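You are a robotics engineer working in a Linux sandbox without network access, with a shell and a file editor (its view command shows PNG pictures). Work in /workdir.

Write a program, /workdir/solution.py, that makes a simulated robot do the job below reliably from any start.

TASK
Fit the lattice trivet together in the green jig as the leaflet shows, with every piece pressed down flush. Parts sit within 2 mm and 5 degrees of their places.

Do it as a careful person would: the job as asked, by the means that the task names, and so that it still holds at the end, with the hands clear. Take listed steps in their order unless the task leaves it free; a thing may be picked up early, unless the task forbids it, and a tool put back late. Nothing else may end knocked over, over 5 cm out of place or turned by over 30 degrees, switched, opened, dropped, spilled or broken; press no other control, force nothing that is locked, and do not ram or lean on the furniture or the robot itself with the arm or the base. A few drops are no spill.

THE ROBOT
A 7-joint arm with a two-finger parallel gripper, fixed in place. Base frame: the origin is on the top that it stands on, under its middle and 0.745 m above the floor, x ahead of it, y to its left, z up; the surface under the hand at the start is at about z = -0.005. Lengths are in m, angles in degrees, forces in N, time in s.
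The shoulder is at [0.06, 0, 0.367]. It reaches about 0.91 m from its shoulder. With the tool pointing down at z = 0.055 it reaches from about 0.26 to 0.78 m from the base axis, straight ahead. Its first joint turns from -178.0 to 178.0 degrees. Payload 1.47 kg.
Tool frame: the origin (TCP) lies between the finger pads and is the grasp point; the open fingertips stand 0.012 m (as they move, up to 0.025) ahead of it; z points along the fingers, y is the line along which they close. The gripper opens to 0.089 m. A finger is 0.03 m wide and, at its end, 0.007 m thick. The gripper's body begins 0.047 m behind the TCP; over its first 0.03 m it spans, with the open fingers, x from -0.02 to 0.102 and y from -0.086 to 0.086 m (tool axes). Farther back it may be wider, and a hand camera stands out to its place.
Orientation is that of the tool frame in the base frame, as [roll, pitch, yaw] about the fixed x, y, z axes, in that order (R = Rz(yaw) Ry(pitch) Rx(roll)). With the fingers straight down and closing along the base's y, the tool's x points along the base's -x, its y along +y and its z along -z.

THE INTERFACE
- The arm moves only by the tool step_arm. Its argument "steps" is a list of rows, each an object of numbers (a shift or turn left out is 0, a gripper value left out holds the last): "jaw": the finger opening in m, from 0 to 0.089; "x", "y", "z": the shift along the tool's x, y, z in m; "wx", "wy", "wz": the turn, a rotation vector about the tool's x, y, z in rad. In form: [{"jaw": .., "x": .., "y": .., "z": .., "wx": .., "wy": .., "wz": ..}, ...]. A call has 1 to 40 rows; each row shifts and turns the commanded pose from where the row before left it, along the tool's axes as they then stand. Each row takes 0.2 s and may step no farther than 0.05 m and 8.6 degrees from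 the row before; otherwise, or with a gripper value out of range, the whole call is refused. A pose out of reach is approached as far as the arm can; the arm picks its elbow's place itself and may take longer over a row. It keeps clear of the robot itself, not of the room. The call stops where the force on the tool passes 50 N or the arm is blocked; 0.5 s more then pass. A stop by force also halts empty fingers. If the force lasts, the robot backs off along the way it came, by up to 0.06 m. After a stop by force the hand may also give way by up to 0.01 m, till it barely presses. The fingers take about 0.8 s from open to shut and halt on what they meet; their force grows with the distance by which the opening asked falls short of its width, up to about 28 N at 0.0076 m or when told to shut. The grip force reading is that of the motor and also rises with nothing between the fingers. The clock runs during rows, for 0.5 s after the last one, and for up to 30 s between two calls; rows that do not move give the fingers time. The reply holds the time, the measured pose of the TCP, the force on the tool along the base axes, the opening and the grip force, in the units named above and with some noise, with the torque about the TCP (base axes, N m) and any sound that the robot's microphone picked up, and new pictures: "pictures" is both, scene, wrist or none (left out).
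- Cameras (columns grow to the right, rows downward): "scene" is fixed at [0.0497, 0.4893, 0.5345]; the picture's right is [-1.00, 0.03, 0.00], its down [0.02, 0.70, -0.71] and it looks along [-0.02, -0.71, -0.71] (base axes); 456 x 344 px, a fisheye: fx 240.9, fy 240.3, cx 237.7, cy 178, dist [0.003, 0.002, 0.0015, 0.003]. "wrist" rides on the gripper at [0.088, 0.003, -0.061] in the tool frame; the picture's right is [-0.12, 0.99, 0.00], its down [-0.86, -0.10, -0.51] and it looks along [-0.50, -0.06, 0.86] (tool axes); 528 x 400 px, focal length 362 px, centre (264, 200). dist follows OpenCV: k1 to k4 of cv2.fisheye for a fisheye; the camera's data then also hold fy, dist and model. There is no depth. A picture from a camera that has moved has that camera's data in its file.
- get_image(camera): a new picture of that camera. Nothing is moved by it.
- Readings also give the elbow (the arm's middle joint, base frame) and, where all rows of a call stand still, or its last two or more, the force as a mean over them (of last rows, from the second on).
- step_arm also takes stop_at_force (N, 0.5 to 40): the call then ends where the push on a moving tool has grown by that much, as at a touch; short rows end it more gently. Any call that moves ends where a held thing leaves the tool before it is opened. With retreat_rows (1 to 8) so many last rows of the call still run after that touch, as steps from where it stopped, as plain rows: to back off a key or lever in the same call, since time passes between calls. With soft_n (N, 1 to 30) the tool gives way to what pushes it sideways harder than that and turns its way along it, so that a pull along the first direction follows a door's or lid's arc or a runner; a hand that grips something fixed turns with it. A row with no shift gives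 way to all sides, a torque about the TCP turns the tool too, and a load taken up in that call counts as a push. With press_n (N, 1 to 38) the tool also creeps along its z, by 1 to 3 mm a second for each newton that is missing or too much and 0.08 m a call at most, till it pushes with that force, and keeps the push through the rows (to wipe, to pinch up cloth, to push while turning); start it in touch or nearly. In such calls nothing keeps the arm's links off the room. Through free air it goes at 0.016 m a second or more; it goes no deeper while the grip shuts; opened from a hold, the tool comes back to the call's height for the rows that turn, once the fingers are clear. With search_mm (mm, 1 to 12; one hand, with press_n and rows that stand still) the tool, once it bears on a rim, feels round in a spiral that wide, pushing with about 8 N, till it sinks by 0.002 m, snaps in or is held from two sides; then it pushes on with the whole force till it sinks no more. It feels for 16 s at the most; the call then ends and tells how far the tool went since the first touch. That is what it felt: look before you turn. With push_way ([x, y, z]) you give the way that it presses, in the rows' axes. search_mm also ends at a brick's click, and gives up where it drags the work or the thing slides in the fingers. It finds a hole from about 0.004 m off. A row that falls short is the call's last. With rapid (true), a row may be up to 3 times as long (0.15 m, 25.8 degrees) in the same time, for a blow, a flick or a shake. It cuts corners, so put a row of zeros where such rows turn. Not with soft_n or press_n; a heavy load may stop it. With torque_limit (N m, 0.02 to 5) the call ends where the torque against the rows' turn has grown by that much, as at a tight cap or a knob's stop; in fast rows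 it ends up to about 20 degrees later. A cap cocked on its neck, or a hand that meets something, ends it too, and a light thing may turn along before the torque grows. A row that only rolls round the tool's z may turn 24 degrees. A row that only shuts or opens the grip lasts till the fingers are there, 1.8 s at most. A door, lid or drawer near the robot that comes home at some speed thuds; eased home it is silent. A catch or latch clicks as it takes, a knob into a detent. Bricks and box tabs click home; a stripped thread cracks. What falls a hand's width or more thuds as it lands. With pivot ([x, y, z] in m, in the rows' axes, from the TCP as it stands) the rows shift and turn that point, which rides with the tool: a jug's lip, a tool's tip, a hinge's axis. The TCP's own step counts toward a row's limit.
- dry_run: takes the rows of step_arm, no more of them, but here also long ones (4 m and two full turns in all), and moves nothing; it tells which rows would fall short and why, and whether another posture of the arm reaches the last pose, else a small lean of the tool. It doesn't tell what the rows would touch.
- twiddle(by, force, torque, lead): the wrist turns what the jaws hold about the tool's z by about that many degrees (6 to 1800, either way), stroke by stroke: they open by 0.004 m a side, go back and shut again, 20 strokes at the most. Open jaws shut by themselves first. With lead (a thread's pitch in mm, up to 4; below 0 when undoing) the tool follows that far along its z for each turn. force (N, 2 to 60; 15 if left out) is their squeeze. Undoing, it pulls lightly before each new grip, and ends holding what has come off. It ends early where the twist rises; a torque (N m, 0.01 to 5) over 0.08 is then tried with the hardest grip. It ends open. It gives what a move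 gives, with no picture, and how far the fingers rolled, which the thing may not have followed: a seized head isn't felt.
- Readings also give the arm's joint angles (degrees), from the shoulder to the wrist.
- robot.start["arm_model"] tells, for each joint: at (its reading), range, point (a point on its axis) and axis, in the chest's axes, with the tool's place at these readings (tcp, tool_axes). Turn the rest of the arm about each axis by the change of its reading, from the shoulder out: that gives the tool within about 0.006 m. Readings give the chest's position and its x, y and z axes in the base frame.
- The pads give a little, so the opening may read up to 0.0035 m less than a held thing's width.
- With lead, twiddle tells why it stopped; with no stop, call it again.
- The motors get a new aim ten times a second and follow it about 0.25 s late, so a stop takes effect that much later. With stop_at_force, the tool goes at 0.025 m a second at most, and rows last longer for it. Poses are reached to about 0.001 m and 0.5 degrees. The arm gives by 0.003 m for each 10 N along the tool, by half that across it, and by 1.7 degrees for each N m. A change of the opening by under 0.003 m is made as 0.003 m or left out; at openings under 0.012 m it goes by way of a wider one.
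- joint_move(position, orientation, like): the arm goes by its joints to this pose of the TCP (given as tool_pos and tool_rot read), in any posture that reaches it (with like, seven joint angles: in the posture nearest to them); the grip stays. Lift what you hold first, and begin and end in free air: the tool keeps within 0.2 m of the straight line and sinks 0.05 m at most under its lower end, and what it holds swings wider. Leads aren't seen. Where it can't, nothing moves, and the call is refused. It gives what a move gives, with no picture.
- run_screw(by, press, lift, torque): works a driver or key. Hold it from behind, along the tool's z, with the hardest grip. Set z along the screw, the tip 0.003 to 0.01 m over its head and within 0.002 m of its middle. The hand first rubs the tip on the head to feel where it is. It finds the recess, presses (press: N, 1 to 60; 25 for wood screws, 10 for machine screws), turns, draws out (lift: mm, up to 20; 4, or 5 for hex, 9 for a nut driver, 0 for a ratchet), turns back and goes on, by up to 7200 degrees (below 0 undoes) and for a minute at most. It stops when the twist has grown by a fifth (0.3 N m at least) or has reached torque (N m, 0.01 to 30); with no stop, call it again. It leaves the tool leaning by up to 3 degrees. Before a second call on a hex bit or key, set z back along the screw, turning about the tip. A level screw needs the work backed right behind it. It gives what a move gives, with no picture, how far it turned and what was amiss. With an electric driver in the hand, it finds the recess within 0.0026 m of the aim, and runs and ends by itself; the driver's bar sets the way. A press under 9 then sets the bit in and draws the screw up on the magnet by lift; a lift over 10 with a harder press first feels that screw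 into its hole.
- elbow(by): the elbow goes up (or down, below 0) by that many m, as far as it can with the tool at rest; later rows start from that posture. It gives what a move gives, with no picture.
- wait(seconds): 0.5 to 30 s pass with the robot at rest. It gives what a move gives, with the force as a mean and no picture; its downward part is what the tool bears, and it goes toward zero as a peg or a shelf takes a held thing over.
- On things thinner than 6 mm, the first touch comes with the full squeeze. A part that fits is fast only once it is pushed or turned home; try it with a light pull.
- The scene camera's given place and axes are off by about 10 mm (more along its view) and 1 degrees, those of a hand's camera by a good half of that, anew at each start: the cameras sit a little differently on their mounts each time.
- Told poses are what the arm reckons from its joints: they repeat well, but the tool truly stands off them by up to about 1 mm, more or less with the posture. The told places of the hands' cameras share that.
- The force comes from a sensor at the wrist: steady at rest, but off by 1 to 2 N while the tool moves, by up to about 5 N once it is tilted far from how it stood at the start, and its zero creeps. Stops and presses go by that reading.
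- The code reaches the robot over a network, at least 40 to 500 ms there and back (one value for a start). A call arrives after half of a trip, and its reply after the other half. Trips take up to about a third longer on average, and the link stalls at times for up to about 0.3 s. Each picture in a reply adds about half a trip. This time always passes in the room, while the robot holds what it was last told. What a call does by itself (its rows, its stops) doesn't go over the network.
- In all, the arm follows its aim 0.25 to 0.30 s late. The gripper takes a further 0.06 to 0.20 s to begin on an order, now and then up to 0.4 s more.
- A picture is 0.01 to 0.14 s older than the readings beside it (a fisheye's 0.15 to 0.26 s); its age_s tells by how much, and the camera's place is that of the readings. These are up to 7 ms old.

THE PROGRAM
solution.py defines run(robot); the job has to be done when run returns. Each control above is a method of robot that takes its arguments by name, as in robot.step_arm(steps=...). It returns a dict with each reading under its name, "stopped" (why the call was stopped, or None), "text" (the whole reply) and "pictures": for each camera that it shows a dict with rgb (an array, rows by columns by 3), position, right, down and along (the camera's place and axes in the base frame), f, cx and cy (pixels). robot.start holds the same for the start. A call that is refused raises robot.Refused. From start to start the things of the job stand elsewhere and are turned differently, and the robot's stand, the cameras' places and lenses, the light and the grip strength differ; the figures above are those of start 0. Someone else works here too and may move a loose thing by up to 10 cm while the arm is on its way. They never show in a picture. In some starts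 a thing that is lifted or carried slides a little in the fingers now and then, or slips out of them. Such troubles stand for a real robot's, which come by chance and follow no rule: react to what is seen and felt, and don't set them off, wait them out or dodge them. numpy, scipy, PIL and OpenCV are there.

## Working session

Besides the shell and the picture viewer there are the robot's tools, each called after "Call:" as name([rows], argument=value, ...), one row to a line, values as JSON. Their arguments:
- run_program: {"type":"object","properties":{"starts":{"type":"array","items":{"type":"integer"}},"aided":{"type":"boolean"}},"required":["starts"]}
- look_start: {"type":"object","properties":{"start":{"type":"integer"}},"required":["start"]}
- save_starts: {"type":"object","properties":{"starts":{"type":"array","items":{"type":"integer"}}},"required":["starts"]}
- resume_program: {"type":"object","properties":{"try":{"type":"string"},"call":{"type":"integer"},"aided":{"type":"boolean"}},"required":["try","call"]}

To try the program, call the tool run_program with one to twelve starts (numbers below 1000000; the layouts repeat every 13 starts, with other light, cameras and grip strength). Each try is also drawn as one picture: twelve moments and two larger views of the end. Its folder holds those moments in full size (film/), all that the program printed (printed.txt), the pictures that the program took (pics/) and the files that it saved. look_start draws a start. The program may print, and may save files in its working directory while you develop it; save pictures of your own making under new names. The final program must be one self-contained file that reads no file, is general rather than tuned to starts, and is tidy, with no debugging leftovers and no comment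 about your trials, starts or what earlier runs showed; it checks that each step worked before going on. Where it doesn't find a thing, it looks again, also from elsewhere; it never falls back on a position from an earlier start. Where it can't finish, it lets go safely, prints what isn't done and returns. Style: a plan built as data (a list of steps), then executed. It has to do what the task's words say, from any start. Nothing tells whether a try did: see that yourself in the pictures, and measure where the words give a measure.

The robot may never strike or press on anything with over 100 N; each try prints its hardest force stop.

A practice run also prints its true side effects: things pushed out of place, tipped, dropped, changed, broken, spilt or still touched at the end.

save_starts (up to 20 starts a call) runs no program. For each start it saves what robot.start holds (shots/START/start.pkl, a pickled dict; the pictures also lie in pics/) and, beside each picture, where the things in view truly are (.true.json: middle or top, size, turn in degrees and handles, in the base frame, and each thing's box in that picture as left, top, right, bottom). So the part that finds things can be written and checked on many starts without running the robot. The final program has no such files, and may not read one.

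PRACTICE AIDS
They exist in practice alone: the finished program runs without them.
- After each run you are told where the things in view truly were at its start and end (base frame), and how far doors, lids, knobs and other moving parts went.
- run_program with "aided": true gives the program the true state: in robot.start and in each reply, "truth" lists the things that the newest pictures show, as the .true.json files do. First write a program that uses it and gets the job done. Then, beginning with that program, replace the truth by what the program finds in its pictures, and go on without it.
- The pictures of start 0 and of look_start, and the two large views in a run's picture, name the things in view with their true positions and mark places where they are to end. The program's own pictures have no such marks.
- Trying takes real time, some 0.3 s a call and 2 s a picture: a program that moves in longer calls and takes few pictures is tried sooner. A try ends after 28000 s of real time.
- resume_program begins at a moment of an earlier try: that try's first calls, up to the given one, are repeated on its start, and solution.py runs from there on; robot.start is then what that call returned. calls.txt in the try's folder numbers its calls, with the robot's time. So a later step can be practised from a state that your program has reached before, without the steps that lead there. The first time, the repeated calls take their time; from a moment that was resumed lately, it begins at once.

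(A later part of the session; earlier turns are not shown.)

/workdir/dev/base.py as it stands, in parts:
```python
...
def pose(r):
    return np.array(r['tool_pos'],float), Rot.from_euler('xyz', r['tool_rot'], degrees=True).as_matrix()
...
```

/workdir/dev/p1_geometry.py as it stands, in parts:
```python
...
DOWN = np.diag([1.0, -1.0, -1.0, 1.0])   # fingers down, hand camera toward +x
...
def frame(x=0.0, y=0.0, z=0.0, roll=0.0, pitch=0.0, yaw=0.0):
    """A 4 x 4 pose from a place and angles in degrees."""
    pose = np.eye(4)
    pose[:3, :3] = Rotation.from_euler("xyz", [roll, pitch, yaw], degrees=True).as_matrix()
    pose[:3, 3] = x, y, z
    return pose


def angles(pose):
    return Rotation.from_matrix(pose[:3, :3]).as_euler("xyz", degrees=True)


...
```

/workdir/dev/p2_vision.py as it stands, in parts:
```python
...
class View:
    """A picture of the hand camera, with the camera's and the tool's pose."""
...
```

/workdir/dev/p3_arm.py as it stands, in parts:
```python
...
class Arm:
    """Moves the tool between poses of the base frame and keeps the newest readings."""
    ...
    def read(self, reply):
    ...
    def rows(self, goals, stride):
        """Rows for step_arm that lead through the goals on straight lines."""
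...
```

```bash
cd /workdir && cat dev/p3_arm.py dev/x1.py dev/t2.py dev/mont.py
```

```text
# ---------------------------------------------------------------- the arm

class Arm:
    """Moves the tool between poses of the base frame and keeps the newest readings."""

    def __init__(self, robot):
        self.robot = robot
        self.mount_error = np.eye(4)
        self.read(robot.start)

    def read(self, reply):
        self.pose = frame(*reply["tool_pos"], *reply["tool_rot"])
        self.aim = self.pose
        self.force = np.array(reply["ft_force"], float)
        self.torque = np.array(reply["torque"], float)
        self.width = reply["width"]
        self.joints = reply["joint angles"]
        self.stopped = reply["stopped"]
        self.picture = reply.get("pictures", {}).get("wrist")

    def view(self):
        if self.picture is None:
            self.picture = self.robot.get_image(camera="wrist")["pictures"]["wrist"]
        return View(self.picture, self.pose, self.width, self.mount_error)

    def rows(self, goals, stride):
        """Rows for step_arm that lead through the goals on straight lines."""
        rows, pose = [], self.aim
        for goal in goals:
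            way = goal[:3, 3] - pose[:3, 3]
            turn = Rotation.from_matrix(pose[:3, :3].T @ goal[:3, :3]).as_rotvec()
            count = int(max(norm(way) / stride, np.degrees(norm(turn)) / 8)) + 1
            for done in range(count):
                axes = pose[:3, :3] @ Rotation.from_rotvec(turn * done / count).as_matrix()
                numbers = np.r_[axes.T @ way, turn] / count
                rows.append(dict(zip(("x", "y", "z", "wx", "wy", "wz"), numbers.tolist())))
            pose = goal
        return rows

    def move(self, *goals, stride=40 * MM, pushing=False, **options):
        """Goes through the goals; True unless the arm was stopped.

        While `pushing`, the tool lags its aim, so the next move starts from the aim."""
        rows = self.rows(goals, stride)
        for first in range(0, len(rows), 40):
            self.read(self.robot.step_arm(steps=rows[first:first + 40], **options))
            if self.stopped:
                return False
        if pushing:
            self.aim = goals[-1]
        return True

    def jaws(self, opening):
        aim = self.aim
        self.read(self.robot.step_arm(steps=[{"jaw": float(opening)}]))
        self.aim = aim


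import sys,pickle
NM={'short':'short trivet strip','long':'long trivet strip','diagonal':'pale diagonal'}
def wrist_reach(tool):
    d=apply(inv(tool),SHOULDER_AT)-[0,0,-0.247]
    return np.hypot(np.hypot(d[0],d[1])-0.076,d[2])
class Spy:
    def __init__(s,r): s.r=r;s.start=r.start;s.Refused=r.Refused;s.last=r.start;s.log=[]
    def __getattr__(s,n):
        def f(**k):
            s.last=getattr(s.r,n)(**k)
            for l in s.last['text'].split('\n'):
                if any(w in l for w in ('sound','heard','click','thud')): print('   !!',l)
            return s.last
        return f
def run(robot):
    sys.stdout=open('out.txt','w',buffering=1);np.set_printoptions(suppress=True,precision=2,linewidth=200)
    robot=Spy(robot);arm=Arm(robot);T=robot.start['truth'];LOG=[]
    v=arm.view();mount=inv(v.tool)@v.told
    def see(tag):
        v=arm.view();LOG.append((tag,dict(picture=arm.picture,tool=arm.pose,width=arm.width,mount_error=arm.mount_error),robot.last.get('truth')));cv2.imwrite(f'v{len(LOG):02d}_{tag}.png',arm.picture['rgb'][...,::-1]);return v
    def look(c,yaw,lean,d):
        t=frame(yaw=yaw,pitch=-lean)@DOWN;cam=t@mount@arm.mount_error
        t[:3,3]=c[:3,3]-cam[:3,3]-d*cam[:3,2];arm.move(t);return see('look')
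    arm.read(robot.step_arm(steps=[dict(wz=float(-np.radians(arm.joints[6])/10))]*10))
    arm.read(robot.elbow(by=0.2))
    jig=frame(0.488,-0.345);b=bearing(jig)
    V=[look(jig,b,20,0.45)];sc,jig,size=spot_jig(V[0])
    for a in ((b,15,.27),(b-70,0,.26),(b+60,0,.24),(b+140,0,.2)):
        jig,size,arm.mount_error,sup=calibrate(V,jig,size,arm.mount_error)
        V.append(look(jig,*a))
    jig,size,arm.mount_error,sup=calibrate(V,jig,size,arm.mount_error)
    if apply(inv(jig),SHOULDER_AT)[1]<0: jig=jig@frame(yaw=180)
    print(jig[:3,3]*1e3,heading(jig),size,sup,arm.mount_error[:3,3]*1e3)
    top=jig[2,3]+(HOLDER_FLOOR+HEIGHT-PLATE_TOP)*size;P=PITCH*size;H=HEIGHT*size
    plan=[('short',frame(x=k*P,z=H,yaw=90)) for k in (-1,0,1)]+[('long',frame(y=k*P,z=H)) for k in (0,1,-1)]+[('diagonal',frame(a*P/2,b*P/2,H,yaw=-45*a*b)) for a,b in ((1,1),(1,-1),(-1,1),(-1,-1))]
    src={k:[frame(*t['centre'][:2],top,yaw=t['yaw']) for t in T if t['name']==NM[k]] for k in NM}
    def err(goal):
        e=inv(goal)@arm.pose;return np.r_[e[:3,3]*1e3,angles(e)]
    def truth(kind,seat):
        t=min([t for t in robot.last['truth'] if t['name']==NM[kind]],key=lambda t:norm(t['centre']-seat[:3,3]))
        return apply(inv(seat),t['centre'])*1e3+[0,0,H*500],t['yaw'],t['tilt'],t['foot_top_z']
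    for n,(kind,seat) in enumerate(plan):
        seat=jig@seat;p=src[kind].pop(0);print('=====',kind)
        if abs(wrap(heading(p)-bearing(p)))>90: p=p@frame(yaw=180)
        depth=(9 if kind!='diagonal' else 7.5)*MM*size
        G=frame(z=-depth)@DOWN@frame(z=-TIP)
        if kind=='long':
            for lean in range(0,40,5):
                G=frame(x=-LENGTH[kind]*size/2+12*MM,z=-9*MM)@frame(pitch=-lean)@DOWN@frame(z=-TIP)
                if wrist_reach(p@G)<0.635: break
            print('lean',lean,wrist_reach(p@G))
        arm.move(frame(z=.05)@p@G);arm.jaws(0.025);v=see('pre_'+kind)
        f=fit_outlines([(v,kind)],lambda x:[inv(v.camera)@p@frame(*x[:3],yaw=x[3])@scaled(size)],[.003,.002,.001,2],(3,2,1))
        print('pre',f.values*[1e3,1e3,1e3,1],f.doubt*[1e3,1e3,1e3,1],f.support,f.ends,f.count)
        p=p@frame(*f.values[:2],yaw=f.values[3])
        arm.move(frame(z=.02)@p@G,p@G,stride=.015);print('at grasp',err(p@G),arm.force,arm.stopped,arm.joints)
        arm.jaws(0);print('closed',arm.width,arm.force);see('closed_'+kind)
        hold=inv(arm.pose)@p;hold=frame(hold[0,3],0,hold[2,3],180,angles(hold)[1],0)
        def inhand(v):
            f=fit_outlines([(v,kind)],lambda x:[inv(v.camera)@v.tool@hold@frame(*x[:3],0,*x[3:])@scaled(size)],[.003,.001,.002,2,.3],(3,2,1))
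            print('inhand',f.values*[1e3,1e3,1e3,1,1],f.doubt*[1e3,1e3,1e3,1,1],round(f.support,2),round(f.ends,2),f.count);return f
        inhand(arm.view())
        arm.move(frame(z=.012)@arm.pose,stride=.005);print('lift',arm.force)
        arm.move(frame(z=.04)@arm.pose,frame(z=.06)@seat@inv(hold))
        hv=12*MM if kind=='short' else H+4*MM
        arm.move(frame(z=hv)@seat@inv(hold),stride=.02);print('hover',err(frame(z=hv)@seat@inv(hold)),arm.joints)
        v=see('hover_'+kind);fh=inhand(v)
        boxes=[(jig@s@frame(z=-H/2),(LENGTH[k]*size/2+MM,4*MM,H/2)) for k,s in plan[:n]]+[(v.tool@hold@frame(z=-H/2),(LENGTH[kind]*size/2+MM,4*MM,H/2))]
        f=fit_outlines([(v,'jig')],lambda x:[inv(v.camera)@seat@frame(*x[:3],yaw=x[3])@inv(seat)@jig@scaled(size)],[.002]*3+[1],(1.9,1),boxes)
        print('jig',f.values*[1e3,1e3,1e3,1],f.doubt*[1e3,1e3,1e3,1],f.support,f.count)
        seat=seat@frame(*f.values[:3],yaw=f.values[3])
        hold=hold@frame(y=fh.values[1],yaw=fh.values[4])
        goal=seat@inv(hold);f0=arm.force
        z=hv-4*MM if kind!='long' else 14*MM
        while z>-12*MM:
            arm.move(frame(z=z)@goal,pushing=True);e=inv(seat)@arm.pose@hold
            print('  aim %.1f'%(z*1e3),e[:3,3]*1e3,angles(e),seat[:3,:3].T@(arm.force-f0),seat[:3,:3].T@arm.torque)
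            if arm.force[2]-f0[2]>(5 if kind=='long' else 12): break
            z-=2*MM
        see('down_'+kind);print(truth(kind,seat))
        arm.move(arm.pose);arm.jaws(0.0125);print('open',arm.width,arm.force)
        arm.move(frame(z=.03)@arm.pose);see('up_'+kind);print(truth(kind,seat))
        if kind!='short' or n==0:
            arm.jaws(0);g=seat@frame(x=0.026 if kind=='short' else 0,z=TIP)@DOWN;arm.move(frame(z=.025)@g)
            arm.move(frame(z=-.004)@g,stride=.002,stop_at_force=3);print('touch',err(g))
            z=arm.pose[2,3]-g[2,3];f0=arm.force
            for i in range(14):
                z-=2.5*MM;arm.move(frame(z=z)@g,pushing=True);print('  press %.1f'%(z*1e3),err(g),seat[:3,:3].T@(arm.force-f0))
                if arm.force[2]>25: break
            arm.move(frame(z=.04)@g);see('pressed');print(truth(kind,seat))
        arm.move(frame(z=.02)@arm.pose)
    look(jig,b,15,.25)
    pickle.dump(dict(log=LOG,jig=jig,size=size),open('log.pkl','wb'))
exec(open('dev/p1_geometry.py').read());exec(open('dev/p2_vision.py').read())
import pickle,time,sys
np.set_printoptions(suppress=True,precision=2,linewidth=200)
def mk(r,me): return View(r['pictures']['wrist'],frame(*r['tool_pos'],*r['tool_rot']),r['width'],me)
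NM={'short':'short trivet strip','long':'long trivet strip','diagonal':'pale diagonal'}
for s in range(13):
    L=pickle.load(open(f'data/survey{s}.pkl','rb'))['log'];t=time.time()
    me=np.eye(4);V=[mk(L[0],me)];sc,jig,size=spot_jig(V[0]);t1=time.time()-t
    for ks in ([],[2],[3],[4,5,6],[7,8]):
        V+=[mk(L[k],me) for k in ks]
        jig,size,me,sup=calibrate(V,jig,size,me)
    T=L[0]['truth'];Ls=[t['size'][0] for t in T if t['name']==NM['long']][0];zt=[t['foot_top_z'] for t in T if t['name']==NM['long']][0]
    top=jig[2,3]+(HOLDER_FLOOR+HEIGHT-PLATE_TOP)*size
    print(s,'score %.2f sup %.2f L %.1f true %s top %.1f true %s'%(sc,sup,176*size,Ls,top*1e3,zt[1]),me[:3,3]*1e3,angles(me),'t %.1f %.1f'%(t1,time.time()-t))
    for kind,k in (('long',9),('short',10),('diagonal',11)):
        tr=[frame(*t['centre'],yaw=t['yaw']) for t in L[k]['truth'] if t['name']==NM[kind]]
        for kk in (0,k):
            v=mk(L[kk],me);o=''
            for sc,p in spot_pieces(v,kind,size,frame(*(jig if kk==0 else tr[1])[:2,3],top),0.45 if kk==0 else 0.2):
                f=fit_outlines([(v,kind)],lambda x:[inv(v.camera)@p@frame(x[0],x[1],yaw=x[2])@scaled(size)],[.003,.002,2],(3,2,1))
                q=p@frame(*f.values[:2],yaw=f.values[2]);e=inv(min(tr,key=lambda t:apart(t,q)))@q
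                o+=' [%.2f %.2f %.2f: '%(sc,f.support,f.ends)+('%.1f %.1f %.1f]'%(e[0,3]*1e3,e[1,3]*1e3,wrap(heading(e),180)) if norm(e[:2,3])<.02 else 'FALSE]')
            print('   ',kind[:4],kk,o)
import sys,cv2,numpy as np
out=sys.argv[1]; cols=int(sys.argv[2]); sc=float(sys.argv[3])
ims=[cv2.imread(f) for f in sys.argv[4:]]
ims=[cv2.resize(i,None,fx=sc,fy=sc,interpolation=cv2.INTER_CUBIC if sc>=1 else cv2.INTER_AREA) for i in ims]
h=max(i.shape[0] for i in ims);w=max(i.shape[1] for i in ims)
rows=-(-len(ims)//cols)
M=np.zeros((rows*h,cols*w,3),np.uint8)
for k,i in enumerate(ims):
    y,x=(k//cols)*h,(k%cols)*w
    M[y:y+i.shape[0],x:x+i.shape[1]]=i
    cv2.putText(M,'/'.join(sys.argv[4+k].replace('/pics','').split('/')[-2:])[:-4],(x+3,y+12),0,0.4,(255,0,255),1)
cv2.imwrite(out,M)
```

```bash
cd /workdir && cat runs/009_start0/out.txt | cut -c1-170 | awk '/=====/{n++} n==1||n==4||n>=8' | grep -v press | head -150; ls runs/009_start0 | tr '\n' ' '
```

```text
===== short
pre [-1.56  1.24 -2.01  0.12] [0.09 0.03 0.17 0.04] 0.9107142857142857 0.78125 112
at grasp [ 1.14 -1.19 -0.04  0.    0.4  -0.18] [0.1 0.  0. ] None [-27.1, 61.7, 20.2, 74.4, -23.9, 47.7, -23.0]
closed 0.006 [ 0.1 -0.3 -0.2]
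inhand [ 0.8   0.28 -0.69  0.13  0.21] [0.22 0.07 0.28 0.21 0.08] 0.87 0.7 52
lift [ 0.  -0.1 -0.4]
hover [-1.49 -1.49 -0.28  0.2   0.1   0.08] [-76.1, 43.2, 32.5, 114.5, -40.4, 34.5, -109.7]
inhand [1.66 0.17 1.05 1.96 0.29] [0.14 0.06 0.23 0.18 0.08] 0.9 0.74 51
jig [ 0.09  0.65 -0.36 -0.01] [0.04 0.04 0.07 0.03] 0.9305555555555556 72
  aim 8.0 [ 0.98 -1.1   8.34] [-0.1   0.    0.32] [-0.31 -0.08 -0.1 ] [ 0.  -0.1  0. ]
  aim 6.0 [ 0.51 -0.71  6.83] [-0.3   0.    0.22] [0.01 0.1  0.  ] [-0.01 -0.05  0.01]
  aim 4.0 [-0.49 -1.04  5.63] [-0.3  -0.1   0.22] [-1.21 -0.12  1.8 ] [-0.01 -0.14 -0.01]
  aim 2.0 [-0.59 -1.01  5.53] [-0.2  -0.1   0.12] [-0.48  1.84  6.6 ] [ 0.06 -0.04 -0.06]
  aim 0.0 [-0.84 -0.69  2.93] [-0.2  -0.2   0.12] [-1.67  1.92  5.9 ] [ 0.02 -0.31  0.01]
  aim -2.0 [-0.9  -0.76  2.84] [-0.1   0.    0.12] [0.09 2.8  9.7 ] [ 0.05 -0.28  0.  ]
  aim -4.0 [-1.02 -0.76  2.74] [-0.1   0.1   0.12] [ 0.07  4.   13.5 ] [ 0.1  -0.31  0.03]
(array([-0.08, -1.2 ,  2.87]), -86.0, 2, [0.007, 0.03])
open 0.012 [ 0.1 -0.3 -0.2]
(array([-0.01, -0.2 ,  0.87]), -86.0, 0, [0.007, 0.026])
touch [-0.59  0.82 -0.25  0.1   0.1   0.07]
(array([-0.01, -0.2 ,  0.87]), -86.0, 0, [0.007, 0.026])
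===== long
lean 0 0.6081804280153327
pre [-1.41  0.62 -1.39 -0.24] [0.56 0.04 0.71 0.04] 0.9857142857142858 1.0 70
at grasp [ 0.33 -0.   -0.22 -0.2   0.1  -0.24] [ 0.2 -0.2  0. ] None [-42.3, 66.3, 17.2, 64.3, -20.2, 51.9, -33.5]
closed 0.006 [ 0.  -0.5 -0.2]
inhand [ 2.09  0.4   0.77 -0.34  0.19] [1.53 0.03 0.6  1.01 0.06] 0.94 1.0 49
lift [ 0.1 -0.4 -0.2]
hover [ 0.27  0.63 -1.13 -0.    0.2   0.08] [-62.3, 34.1, 16.1, 120.9, -19.3, 27.2, -35.4]
inhand [-0.35  1.32 -1.85 -0.55  0.14] [1.58 0.03 0.61 1.04 0.06] 1.0 1.0 51
jig [-0.    0.83 -0.11  0.09] [2.   0.04 0.04 0.04] 1.0 74
  aim 14.0 [-0.46  1.02 12.65] [ 0.1   0.4  -0.02] [-0.01 -0.1  -0.1 ] [ 0.09  0.01 -0.01]
  aim 12.0 [-0.57  0.53 11.08] [ 0.1   0.3  -0.02] [ 0.2  -0.01 -0.1 ] [0.06 0.05 0.  ]
  aim 10.0 [-1.46  0.59  9.58] [ 0.1   0.3  -0.02] [-0.11 -0.09 -0.1 ] [ 0.09 -0.01  0.  ]
  aim 8.0 [-1.19  0.27  7.48] [ 0.1   0.3  -0.02] [-0.1   0.01 -0.1 ] [ 0.06  0.01 -0.01]
  aim 6.0 [-1.25  0.78  5.08] [ 0.1   0.3  -0.02] [ 0.   0.  -0.1] [0.07 0.02 0.  ]
  aim 4.0 [-1.17  0.57  3.08] [ 0.1   0.3  -0.02] [-0.09  0.11 -0.2 ] [ 0.05 -0.   -0.01]
  aim 2.0 [-1.36  0.59  0.98] [ 0.1   0.3  -0.02] [-0.1   0.01  0.  ] [ 0.07 -0.    0.  ]
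  aim 0.0 [-1.09  0.67 -0.25] [ 0.1   0.4  -0.02] [-0.84  0.96  2.4 ] [0.07 0.02 0.01]
  aim -2.0 [-1.09  0.67 -0.25] [ 0.1   0.4  -0.02] [-1.6   1.51  5.2 ] [0.09 0.06 0.02]
(array([-0.07, -1.34,  1.62]), 4.0, 1, [0.007, 0.028])
open 0.012 [ 0.1 -0.4  0.1]
(array([-0.99, -0.27,  0.62]), 4.0, 0, [0.007, 0.026])
touch [ 1.68 -0.75  0.1   0.2   0.2   0.17]
(array([-0.07, -1.34,  0.62]), 4.0, 0, [0.007, 0.026])
===== diagonal
pre [0.96 0.61 0.67 0.38] [0.25 0.03 0.49 0.1 ] 0.7631578947368421 0.6875 76
at grasp [ 0.3   0.31  0.98 -0.2  -0.1   0.28] [-0.3 -0.6 -0.3] None [-62.7, 25.4, 8.7, 144.8, -21.8, 10.7, -24.5]
closed 0.006 [ 0.1 -0.6 -0.3]
inhand [ 1.47  0.26  1.37 -1.7   0.17] [0.85 0.07 0.96 0.6  0.14] 0.85 1.0 26
lift [ 0.4 -0.2 -0.4]
hover [ 0.53 -0.29  0.27  0.2   0.3  -0.02] [-59.4, 48.3, 23.1, 96.8, -26.4, 40.6, -71.9]
inhand [-0.16  1.17 -0.72 -0.87 -0.07] [1.11 0.16 1.22 0.87 0.26] 0.68 0.85 25
jig [-0.08  0.12  0.   -0.  ] [0.52 0.38 1.89 0.04] 1.0 51
  aim 18.2 [-0.39  0.46 18.27] [-0.1   0.1   0.06] [-0.13  0.15 -0.3 ] [ 0.06 -0.1   0.  ]
  aim 16.2 [-0.23  0.06 18.07] [-0.2   0.2  -0.04] [0.28 1.04 2.5 ] [ 0.08  0.03 -0.02]
  aim 14.2 [-0.35 -0.93 17.86] [-0.2   0.4  -0.14] [0.3  2.39 6.1 ] [ 0.18  0.1  -0.07]
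  aim 12.2 [-0.28 -1.03 17.86] [-0.3   0.4  -0.14] [0.46 2.66 7.9 ] [ 0.15  0.15 -0.06]
  aim 10.2 [-0.19 -1.32 17.76] [-0.3   0.5  -0.14] [ 0.22  4.31 11.2 ] [ 0.22  0.16 -0.09]
  aim 8.2 [-0.   -2.08 17.66] [-0.2   0.4  -0.14] [ 0.02  6.52 14.9 ] [ 0.29  0.15 -0.05]
(array([-0.93, -3.52, 17.51]), 49.0, 1, [0.025, 0.044])
open 0.012 [ 0.2 -0.5 -0.2]
(array([-1.49, -1.36,  9.51]), 47.0, 21, [0.006, 0.045])
touch [  0.51   0.01 -13.59   0.    -0.1   -0.02]
(array([-6.38, -0.32,  4.51]), 50.0, 90, [0.006, 0.036])
===== diagonal
pre [ 0.41  0.24 -0.09  0.75] [0.23 0.03 0.42 0.1 ] 0.8947368421052632 1.0 76
at grasp [ 0.54 -0.14 -0.12  0.1  -0.3   0.15] [ 0.3 -0.7 -0.1] None [-66.1, 27.9, 8.6, 138.6, -16.8, 14.5, -31.9]
closed 0.0065 [ 0.4 -0.9 -0.3]
inhand [ 2.06  0.53  2.18 -0.97  0.13] [0.69 0.11 1.09 1.8  0.24] 0.78 0.62 27
lift [ 0.3 -0.8 -0.4]
hover [-0.77  0.14 -0.73 -0.4  -0.1   0.28] [-60.8, 37.0, 21.3, 116.9, -26.5, 30.2, -68.9]
inhand [2.42 0.53 2.97 1.31 0.23] [0.77 0.08 0.87 0.6  0.15] 0.85 0.92 26
jig [ 0.21  0.21 -0.02 -0.02] [1.42 1.42 2.   0.03] 1.0 40
  aim 18.2 [-0.32  0.56 17.79] [-0.   -0.2  -0.03] [0.65 0.17 0.1 ] [0.08 0.   0.01]
  aim 16.2 [-0.23  0.48 15.49] [-0.   -0.3  -0.03] [0.  0.  0.2] [ 0.1  -0.05  0.  ]
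  aim 14.2 [ 0.59  1.07 13.89] [-0.   -0.3  -0.03] [-0.28  0.02  0.2 ] [ 0.09 -0.07 -0.01]
  aim 12.2 [ 0.66  0.99 11.39] [-0.   -0.3  -0.03] [-0.35  0.09  0.2 ] [ 0.07 -0.1   0.  ]
  aim 10.2 [ 0.63  0.57 10.29] [-0.   -0.3  -0.03] [-0.34  0.24  0.  ] [ 0.07 -0.08  0.  ]
  aim 8.2 [0.5  0.72 8.09] [-0.   -0.3  -0.03] [-0.41  0.17  0.1 ] [ 0.09 -0.1   0.01]
  aim 6.2 [0.41 0.51 6.09] [-0.   -0.3  -0.03] [-0.25  0.44  0.2 ] [ 0.07 -0.06  0.02]
  aim 4.2 [0.42 0.65 3.99] [-0.   -0.3  -0.03] [-0.39  0.45  0.1 ] [ 0.08 -0.08  0.02]
  aim 2.2 [0.4  0.37 1.89] [-0.   -0.3  -0.03] [-0.12  0.29  0.1 ] [ 0.09 -0.06  0.02]
  aim 0.2 [0.41 0.51 0.09] [-0.   -0.3  -0.03] [-0.06  0.22  0.8 ] [ 0.1  -0.05  0.01]
  aim -1.8 [ 0.42  0.44 -0.01] [-0.   -0.1  -0.03] [-0.16  1.85  4.6 ] [ 0.15 -0.08  0.  ]
  aim -3.8 [ 0.33 -0.17 -0.1 ] [ 0.1  -0.2   0.07] [-0.78  4.23 10.7 ] [ 0.18 -0.36  0.12]
  aim -5.8 [ 0.18 -0.36 -0.11] [-0.1  -0.2   0.17] [-1.41  4.35 12.9 ] [ 0.18 -0.31  0.17]
(array([ 0.46, -1.01,  0.53]), 49.0, 0, [0.007, 0.026])
open 0.012 [ 0.1 -0.7 -0.2]
(array([-0.2 , -0.25,  0.53]), 49.0, 0, [0.007, 0.026])
touch [ 0.71  0.53  0.29  0.1  -0.1  -0.24]
(array([-0.2 , -0.25,  0.53]), 49.0, 0, [0.007, 0.026])
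===== diagonal
pre [0.44 0.08 0.48 0.12] [0.26 0.03 0.48 0.1 ] 0.7894736842105263 0.75 76
at grasp [-0.22  0.25  0.58 -0.2  -0.5   0.12] [ 0.  -0.4 -0.2] None [-68.1, 31.3, 7.4, 131.7, -14.2, 18.0, -40.2]
closed 0.006 [ 0.1 -0.4 -0.2]
inhand [ 1.82  0.16  1.63 -1.85  0.12] [0.7  0.06 0.78 0.48 0.13] 0.92 1.0 26
lift [ 0.  -0.5 -0.4]
hover [-0.03 -0.4  -0.03  0.    0.2   0.08] [-48.8, 39.8, 6.1, 107.9, -7.1, 32.9, 3.1]
inhand [-1.88  0.05 -0.56 -2.64  0.03] [0.86 0.07 0.93 0.54 0.14] 0.77 0.75 22
jig [-0.18 -0.18 -0.12  0.05] [1.54 1.54 1.8  0.93] 1.0 2
  aim 18.2 [ 0.41  0.4  18.6 ] [-0.  -0.2 -0.1] [ 0.01  0.14 -0.1 ] [0.07 0.06 0.  ]
  aim 16.2 [ 0.06  0.49 16.2 ] [-0.  -0.2 -0.1] [ 0.07 -0.08 -0.2 ] [0.1  0.06 0.02]
  aim 14.2 [ 0.06  0.49 15.1 ] [-0.  -0.2 -0.1] [ 0.09  0.21 -0.3 ] [0.05 0.05 0.02]
  aim 12.2 [ 0.29 -0.2  12.7 ] [ 0.1 -0.2 -0.1] [0.09 0.21 0.  ] [0.12 0.08 0.01]
  aim 10.2 [ 0.42 -0.38 10.4 ] [-0.  -0.2 -0.1] [ 0.16  0.27 -0.3 ] [0.04 0.08 0.02]
  aim 8.2 [-0.14 -0.34  8.1 ] [-0.  -0.2 -0.1] [ 0.02  0.28 -0.4 ] [0.06 0.05 0.01]
  aim 6.2 [ 0.07 -0.43  6.  ] [-0.  -0.2 -0.1] [ 0.15  0.13 -0.2 ] [0.06 0.08 0.02]
  aim 4.2 [ 0.13 -0.5   4.  ] [-0.  -0.2 -0.1] [-0.05  0.36 -0.3 ] [0.04 0.06 0.01]
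  aim 2.2 [ 0.27 -0.51  2.1 ] [-0.  -0.2 -0.1] [ 0.01  0.14 -0.1 ] [0.06 0.07 0.01]
  aim 0.2 [ 0.29 -0.2   0.1 ] [ 0.1 -0.2 -0.1] [-0.33  0.38 -0.3 ] [0.04 0.   0.01]
  aim -1.8 [ 0.43 -0.21  0.1 ] [ 0.1 -0.2 -0.1] [0.15 1.19 3.4 ] [ 0.05  0.14 -0.02]
  aim -3.8 [ 1.   -0.28  0.1 ] [-0.  -0.2 -0.1] [0.66 0.31 5.7 ] [0.03 0.24 0.01]
  aim -5.8 [ 0.81 -0.34  0.1 ] [-0.  -0.3 -0.1] [-2.89  0.27 10.9 ] [0.03 0.19 0.  ]
  aim -7.8 [ 0.98 -0.35  0.1 ] [-0.  -0.4 -0.1] [-6.14  0.35 15.8 ] [0.04 0.21 0.01]
(array([0.83, 0.16, 0.64]), 139.0, 0, [0.007, 0.026])
open 0.012 [ 0.  -0.4 -0.2]
(array([ 0.08, -0.49,  0.64]), 139.0, 0, [0.007, 0.026])
touch [ 1.68 -0.11  0.09  0.1  -0.2   0.13]
(array([ 0.08, -0.49,  0.64]), 138.0, 0, [0.007, 0.026])
calls.txt film film.png log.pkl out.txt pics printed.txt solution.py v01_look.png v02_look.png v03_look.png v04_look.png v05_look.png v06_pre_short.png v07_closed_short.png v08_hover_short.png v09_down_short.png v10_up_short.png v11_pressed.png v12_pre_short.png v13_closed_short.png v14_hover_short.png v15_down_short.png v16_up_short.png v17_pre_short.png v18_closed_short.png v19_hover_short.png v20_down_short.png v21_up_short.png v22_pre_long.png v23_closed_long.png v24_hover_long.png v25_down_long.png v26_up_long.png v27_pressed.png v28_pre_long.png v29_closed_long.png v30_hover_long.png v31_down_long.png v32_up_long.png v33_pressed.png v34_pre_long.png v35_closed_long.png v36_hover_long.png v37_down_long.png v38_up_long.png v39_pressed.png v40_pre_diagonal.png v41_closed_diagonal.png v42_hover_diagonal.png v43_down_diagonal.png v44_up_diagonal.png v45_pressed.png v46_pre_diagonal.png v47_closed_diagonal.png v48_hover_diagonal.png v49_down_diagonal.png v50_up_diagonal.png v51_pressed.png v52_pre_diagonal.png v53_closed_diagonal.png v54_hover_diagonal.png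 v55_down_diagonal.png v56_up_diagonal.png v57_pressed.png v58_pre_diagonal.png v59_closed_diagonal.png v60_hover_diagonal.png v61_down_diagonal.png v62_up_diagonal.png v63_pressed.png v64_look.png 
```

View /workdir/start0/pics/000_scene.png

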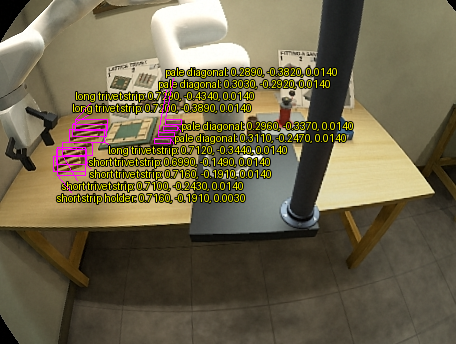

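```bash
cd /workdir && R=runs/009_start0; python3 dev/mont.py /tmp/m.png 3 1.0 $R/v46* $R/v47* $R/v48* $R/v49* $R/v50* $R/v64*
```

```text
(no output)
```

View /tmp/m.png

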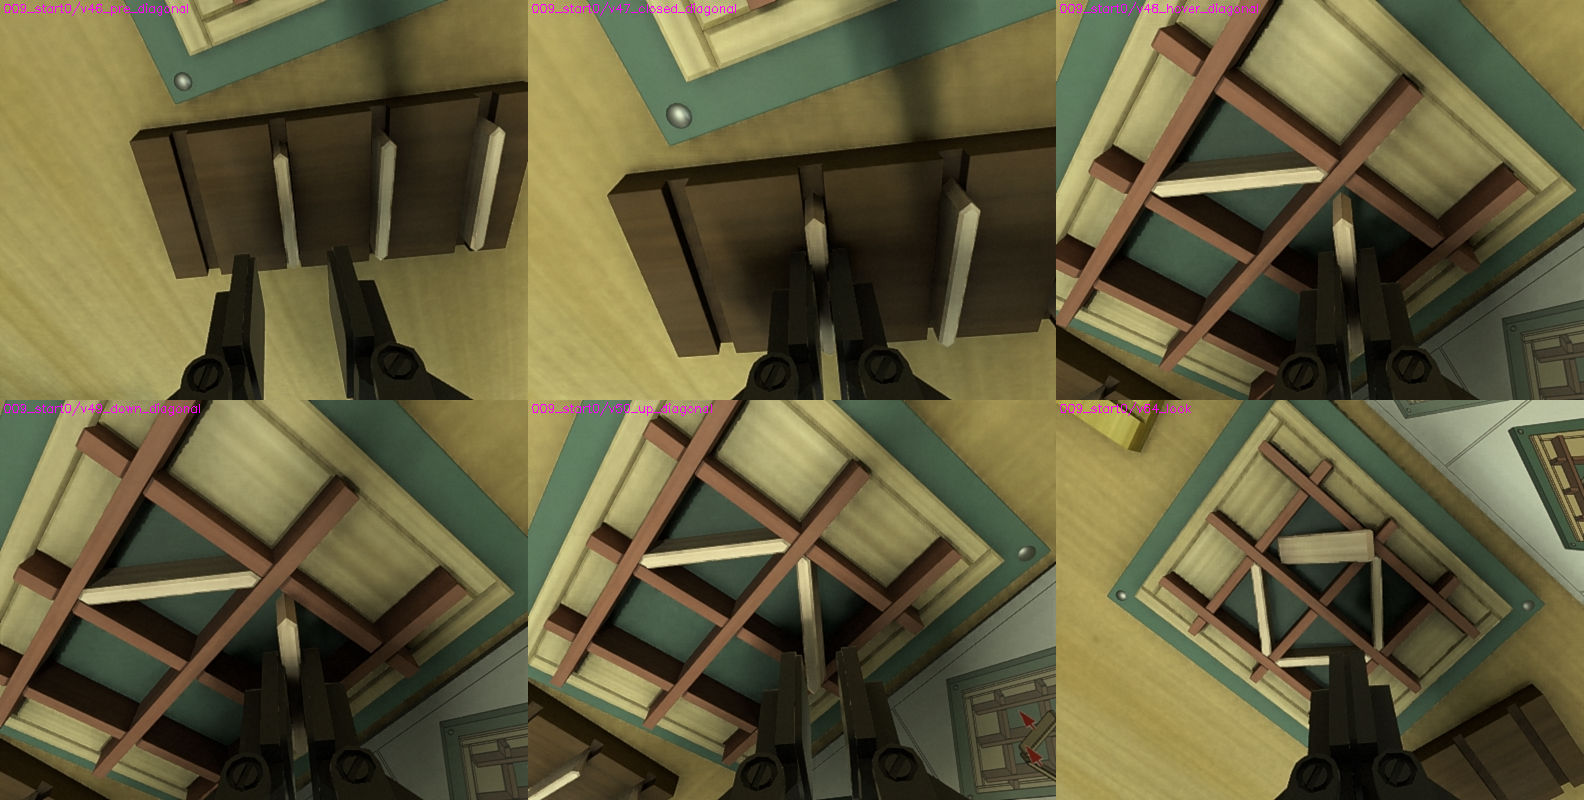

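```bash
cd /workdir && python3 -c "
import cv2,numpy as np
R='runs/009_start0/'
def c(f,x,y,w,s):
    i=cv2.imread(R+f)[y:y+w,x:x+w];i=cv2.resize(i,(520,520),interpolation=cv2.INTER_CUBIC);return np.clip((i/255.)**0.7*255,0,255).astype(np.uint8)
M=np.vstack([np.hstack([c('v47_closed_diagonal.png',240,170,100,5),c('v48_hover_diagonal.png',240,160,100,5),c('v64_look.png',210,90,120,5)]),np.hstack([c('v47_closed_diagonal.png',380,170,100,5),c('v30_hover_long.png',170,100,240,5),c('v21_up_short.png',140,40,240,5)])])
cv2.imwrite('/tmp/m.png',M)"; python3 -c "import mujoco" 
```

```text
(no output)
```

View /tmp/m.png

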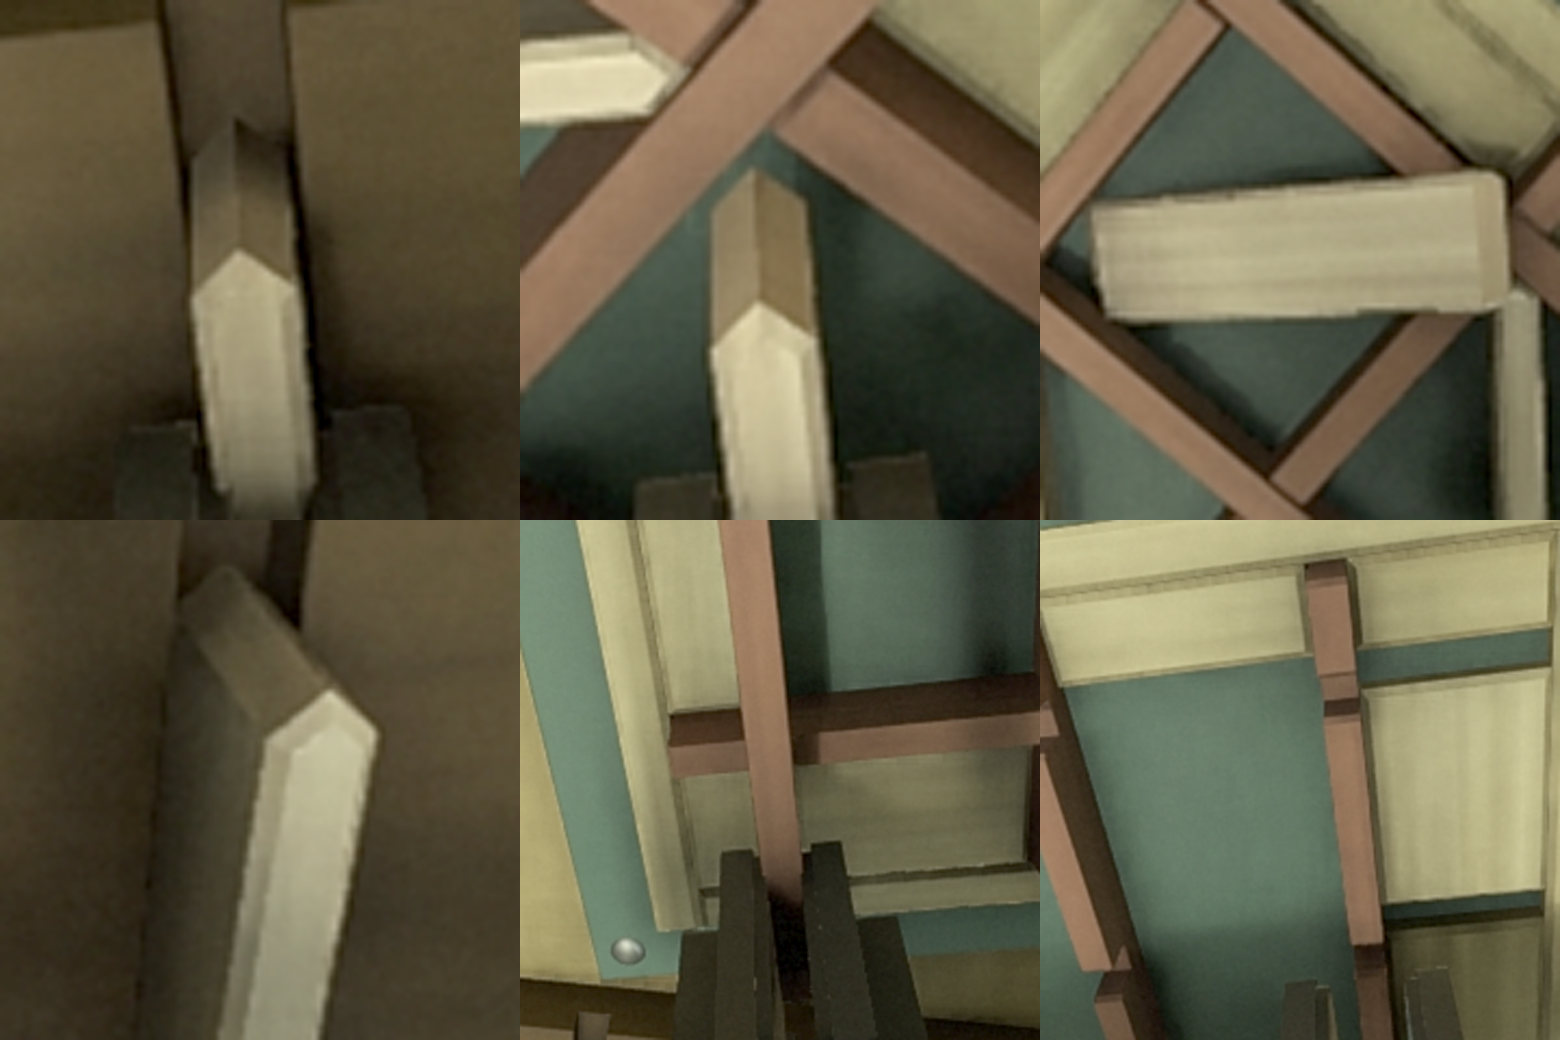

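```bash
cd /workdir && python3 -c "
import cv2,numpy as np
R='runs/009_start0/'
def c(f,x=245,y=190,w=90):
    i=cv2.imread(R+f)[y:y+w,x:x+w];i=cv2.resize(i,(360,360),interpolation=cv2.INTER_CUBIC);i=np.clip((i/255.)**0.6*255,0,255).astype(np.uint8);i[::6,::40]=(255,0,255);return i
M=np.vstack([np.hstack([c(f) for f in ('v23_closed_long.png','v47_closed_diagonal.png','v07_closed_short.png','v29_closed_long.png')]),np.hstack([c(f) for f in ('v24_hover_long.png','v48_hover_diagonal.png','v08_hover_short.png','v30_hover_long.png')])])
cv2.imwrite('/tmp/m.png',M)"
```

```text
(no output)
```

View /tmp/m.png

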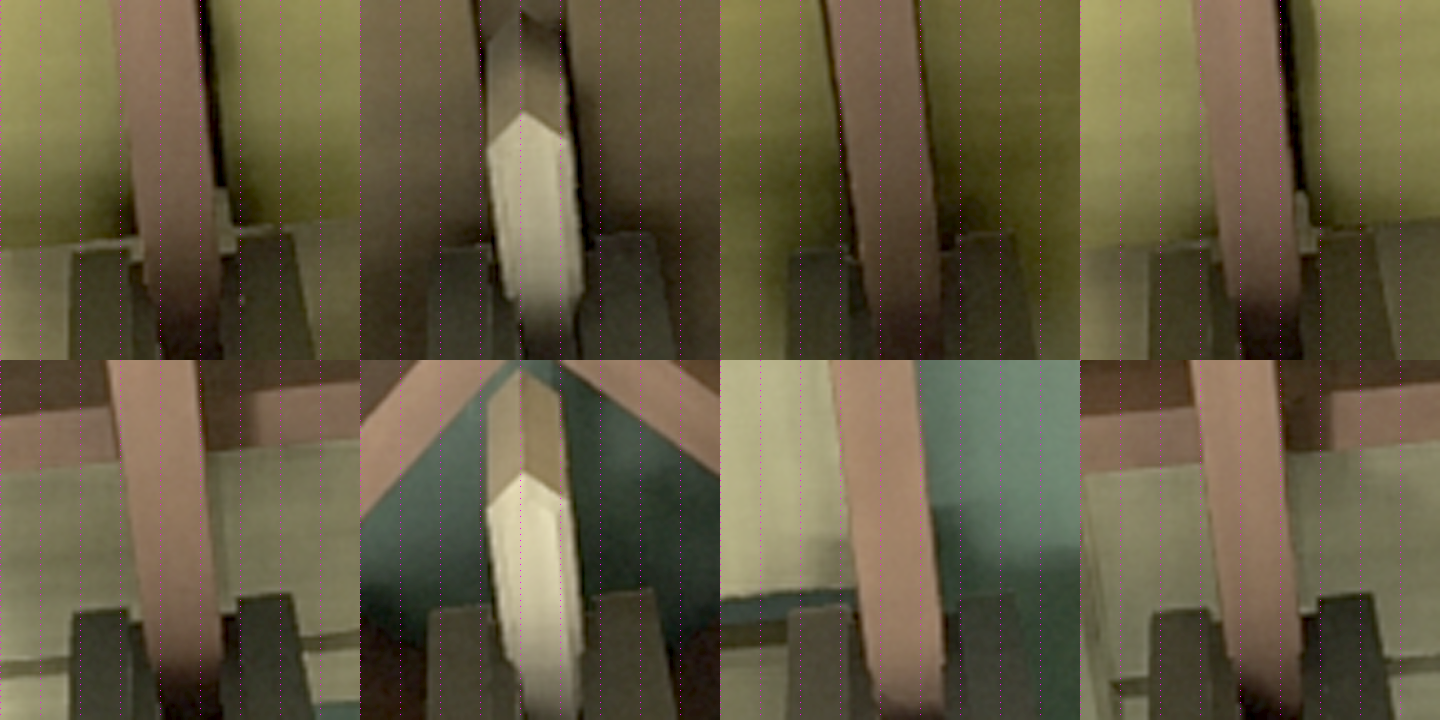

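```bash
cd /workdir && cat > /tmp/a.py <<'E'
exec(open('dev/p1_geometry.py').read());exec(open('dev/p2_vision.py').read())
import pickle
np.set_printoptions(suppress=True,precision=2,linewidth=200)
D=pickle.load(open('runs/009_start0/log.pkl','rb'))
for i,(t,k,_) in enumerate(D['log'][:50]):
    v=View(**k);m=inv(v.tool)@v.told;print(i+1,t,m[:3,3]*1e3,angles(m),k['picture'].get('age_s'))
print({a:b for a,b in k['picture'].items() if a!='rgb'})
E
python3 /tmp/a.py; head -30 runs/009_start0/calls.txt | cut -c1-200
```

```text
1 look [ 87.56   1.81 -60.4 ] [-30.59  -0.25  96.87] 0.046
2 look [ 87.71   1.85 -60.34] [-30.62  -0.23  96.9 ] 0.02
3 look [ 87.94   1.8  -61.14] [-30.61  -0.24  96.84] 0.019
4 look [ 87.91   1.54 -60.6 ] [-30.53  -0.43  96.89] 0.043
5 look [ 87.39   1.61 -60.56] [-30.47  -0.3   96.9 ] 0.032
6 pre_short [ 87.74   1.69 -60.54] [-30.58  -0.37  96.85] 0.018
7 closed_short [ 87.42   1.89 -60.84] [-30.53  -0.35  96.84] 0.037
8 hover_short [ 87.98   1.8  -60.39] [-30.55  -0.29  96.85] 0.033
9 down_short [ 87.39   1.74 -60.69] [-30.53  -0.28  96.87] 0.044
10 up_short [ 88.13   1.21 -60.99] [-30.44  -0.29  96.83] 0.048
11 pressed [ 87.15   2.26 -60.5 ] [-30.55  -0.28  96.88] 0.035
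12 pre_short [ 87.81   1.89 -60.59] [-30.57  -0.37  96.88] 0.031
13 closed_short [ 87.56   1.72 -60.44] [-30.56  -0.32  96.8 ] 0.026
14 hover_short [ 87.68   1.51 -60.6 ] [-30.5   -0.28  96.87] 0.035
15 down_short [ 87.59   1.78 -60.79] [-30.5   -0.3   96.89] 0.04
16 up_short [ 87.77   2.17 -60.39] [-30.5   -0.35  96.88] 0.035
17 pre_short [ 87.6    1.88 -60.42] [-30.6   -0.33  96.86] 0.025
18 closed_short [ 87.68   1.5  -60.89] [-30.52  -0.31  96.85] 0.034
19 hover_short [ 87.8    1.55 -59.84] [-30.54  -0.36  96.92] 0.025
20 down_short [ 87.48   1.25 -60.31] [-30.5   -0.28  96.88] 0.043
21 up_short [ 86.96   1.34 -60.32] [-30.43  -0.32  96.88] 0.045
22 pre_long [ 87.72   1.55 -60.81] [-30.55  -0.37  96.85] 0.027
23 closed_long [ 87.76   1.91 -60.34] [-30.57  -0.36  96.82] 0.043
24 hover_long [ 87.53   1.08 -59.34] [-30.6   -0.39  96.86] 0.031
25 down_long [ 87.44   1.92 -60.46] [-30.56  -0.31  96.85] 0.034
26 up_long [ 87.75   1.72 -60.67] [-30.54  -0.38  96.84] 0.039
27 pressed [ 87.53   2.03 -60.44] [-30.54  -0.38  96.9 ] 0.027
28 pre_long [ 87.77   1.64 -60.51] [-30.59  -0.36  96.91] 0.031
29 closed_long [ 87.55   2.12 -60.65] [-30.54  -0.3   96.9 ] 0.029
30 hover_long [ 87.09   2.17 -60.31] [-30.64  -0.37  96.94] 0.042
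31 down_long [ 87.75   1.7  -60.67] [-30.56  -0.31  96.82] 0.042
32 up_long [ 87.58   1.65 -60.18] [-30.55  -0.3   96.89] 0.042
33 pressed [ 88.06   1.97 -61.05] [-30.51  -0.27  96.86] 0.035
34 pre_long [ 87.67   1.68 -60.47] [-30.53  -0.27  96.86] 0.026
35 closed_long [ 87.77   1.73 -60.57] [-30.55  -0.27  96.85] 0.031
36 hover_long [ 87.15   1.41 -60.4 ] [-30.57  -0.41  96.83] 0.03
37 down_long [ 87.76   2.04 -60.45] [-30.55  -0.32  96.86] 0.029
38 up_long [ 87.9    1.85 -60.69] [-30.54  -0.26  96.87] 0.044
39 pressed [ 87.87   1.78 -61.16] [-30.56  -0.3   96.81] 0.025
40 pre_diagonal [ 87.75   1.65 -60.5 ] [-30.58  -0.26  96.86] 0.039
41 closed_diagonal [ 87.83   2.08 -60.23] [-30.55  -0.28  96.91] 0.044
42 hover_diagonal [ 87.31   1.97 -60.36] [-30.66  -0.31  96.91] 0.04
43 down_diagonal [ 87.83   1.64 -60.7 ] [-30.6   -0.26  96.89] 0.049
44 up_diagonal [ 88.6    1.58 -61.43] [-30.6   -0.29  96.82] 0.041
45 pressed [ 87.65   1.68 -60.55] [-30.59  -0.3   96.83] 0.019
46 pre_diagonal [ 87.52   1.72 -60.25] [-30.6   -0.29  96.85] 0.042
47 closed_diagonal [ 87.69   1.75 -60.55] [-30.57  -0.29  96.84] 0.044
48 hover_diagonal [ 87.51   1.13 -60.5 ] [-30.47  -0.32  96.86] 0.016
49 down_diagonal [ 87.68   1.68 -60.56] [-30.54  -0.29  96.79] 0.045
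50 up_diagonal [ 87.92   1.56 -60.86] [-30.53  -0.43  96.88] 0.017
{'position': array([ 0.58, -0.31,  0.15]), 'right': array([ 0.67, -0.74,  0.  ]), 'down': array([-0.64, -0.57,  0.51]), 'along': array([-0.38, -0.34, -0.86]), 'f': 362.5, 'cx': 264.0, 'cy': 200.0, 'age_s': 0.017}
1 2.6 s step_arm
2 4.0 s elbow
3 8.1 s step_arm
4 8.3 s get_image
5 12.5 s step_arm
6 12.7 s get_image
7 15.4 s step_arm
8 15.7 s get_image
9 20.1 s step_arm
10 20.4 s get_image
11 23.5 s step_arm
12 23.7 s get_image
13 26.9 s step_arm
14 28.5 s step_arm
15 28.7 s get_image
16 30.6 s step_arm
17 32.0 s step_arm
18 32.2 s get_image
19 33.7 s step_arm
20 37.2 s step_arm
21 39.6 s step_arm
22 39.8 s get_image
23 40.9 s step_arm
24 41.9 s step_arm
25 42.9 s step_arm
26 43.8 s step_arm
27 44.7 s step_arm
28 45.6 s step_arm
29 46.6 s step_arm
30 46.8 s get_image
```

```bash
cd /workdir && cat > dev/x2.py <<'E'
import sys
def run(robot):
    sys.stdout=open('out.txt','w',buffering=1);np.set_printoptions(suppress=True,precision=2,linewidth=200)
    arm=Arm(robot)
    arm.read(robot.step_arm(steps=[dict(wz=float(-np.radians(arm.joints[6])/10))]*10))
    arm.read(robot.elbow(by=0.2))
    arm.read(robot.wait(seconds=2))
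    def go(g,n=4,**k):
        t=robot.step_arm(steps=arm.rows([g],.04),**k);arm.read(t);o=[]
        for i in range(n):
            o.append('%.1f %s'%(t['clock'],(arm.pose[:3,3]-g[:3,3])*1e3))
            if i<n-1: t=robot.wait(seconds=0.5);arm.read(t)
        print(' | '.join(o),angles(inv(g)@arm.pose));arm.aim=g
    g=frame(.55,0.05,.10)@DOWN
    print('big');go(g,6)
    for d in ((.1,0,0),(0,.1,0),(-.1,-.1,.1),(0,0,-.1)):
        g=frame(*d)@g;go(g,6)
    for d in ((.0003,0,0),(-.0003,0,0),(0,.0003,0),(0,0,-.0003),(0,0,-.002)):
        print(d)
        for i in range(6):
            g=frame(*d)@g;go(g,3)
    print('saf')
    for i in range(3):
        g=frame(z=-.01)@g;go(g,4,stop_at_force=3)
    print('saf small')
    for i in range(3):
        g=frame(z=-.002)@g;go(g,4,stop_at_force=3)
    print('jaw')
    for j in (0.02,0,0.02):
        robot.step_arm(steps=[dict(jaw=j)]);go(g,3)
    r=robot.step_arm(steps=[dict(x=0.01)]+[{}]*3,pictures='wrist');print(r['text'])
    print(robot.get_image(camera='wrist')['text'])
E
cat dev/p1_geometry.py dev/p2_vision.py dev/p3_arm.py dev/x2.py > solution.py
```

```text
(no output)
```

Call:
run_program(starts=[0], aided=true)

```text
start 0: the program ran to its end; ended at 194 s after 161 calls; force stops 0; side effects: none; picture: runs/010_start0/film.png
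truly, at the start (base frame, m): short trivet strip middle [0.699, -0.149, 0.014], turned -158.0 degrees; long trivet strip middle [0.712, -0.344, 0.014], turned 11.0 degrees; short trivet strip middle [0.716, -0.191, 0.014], turned -158.0 degrees; long trivet strip middle [0.72, -0.389, 0.014], turned 11.0 degrees; short trivet strip middle [0.71, -0.243, 0.014], turned -157.0 degrees; long trivet strip middle [0.729, -0.434, 0.014], turned 11.0 degrees; pale diagonal middle [0.311, -0.247, 0.014], turned -9.0 degrees; pale diagonal middle [0.303, -0.292, 0.014], turned -9.0 degrees; pale diagonal middle [0.296, -0.337, 0.014], turned -11.0 degrees; pale diagonal middle [0.289, -0.382, 0.014], turned 172.0 degrees; short strip holder middle [0.716, -0.191, 0.003], turned -158.0 degrees
truly, at the end (base frame, m): short trivet strip middle [0.699, -0.149, 0.014], turned -158.0 degrees; long trivet strip middle [0.712, -0.344, 0.014], turned 11.0 degrees; short trivet strip middle [0.716, -0.191, 0.014], turned -158.0 degrees; long trivet strip middle [0.72, -0.389, 0.014], turned 11.0 degrees; short trivet strip middle [0.71, -0.243, 0.014], turned -157.0 degrees; long trivet strip middle [0.729, -0.434, 0.014], turned 11.0 degrees; pale diagonal middle [0.311, -0.247, 0.014], turned -9.0 degrees; pale diagonal middle [0.303, -0.292, 0.014], turned -9.0 degrees; pale diagonal middle [0.296, -0.337, 0.014], turned -11.0 degrees; pale diagonal middle [0.289, -0.382, 0.014], turned 172.0 degrees; short strip holder middle [0.716, -0.191, 0.003], turned -158.0 degrees
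```

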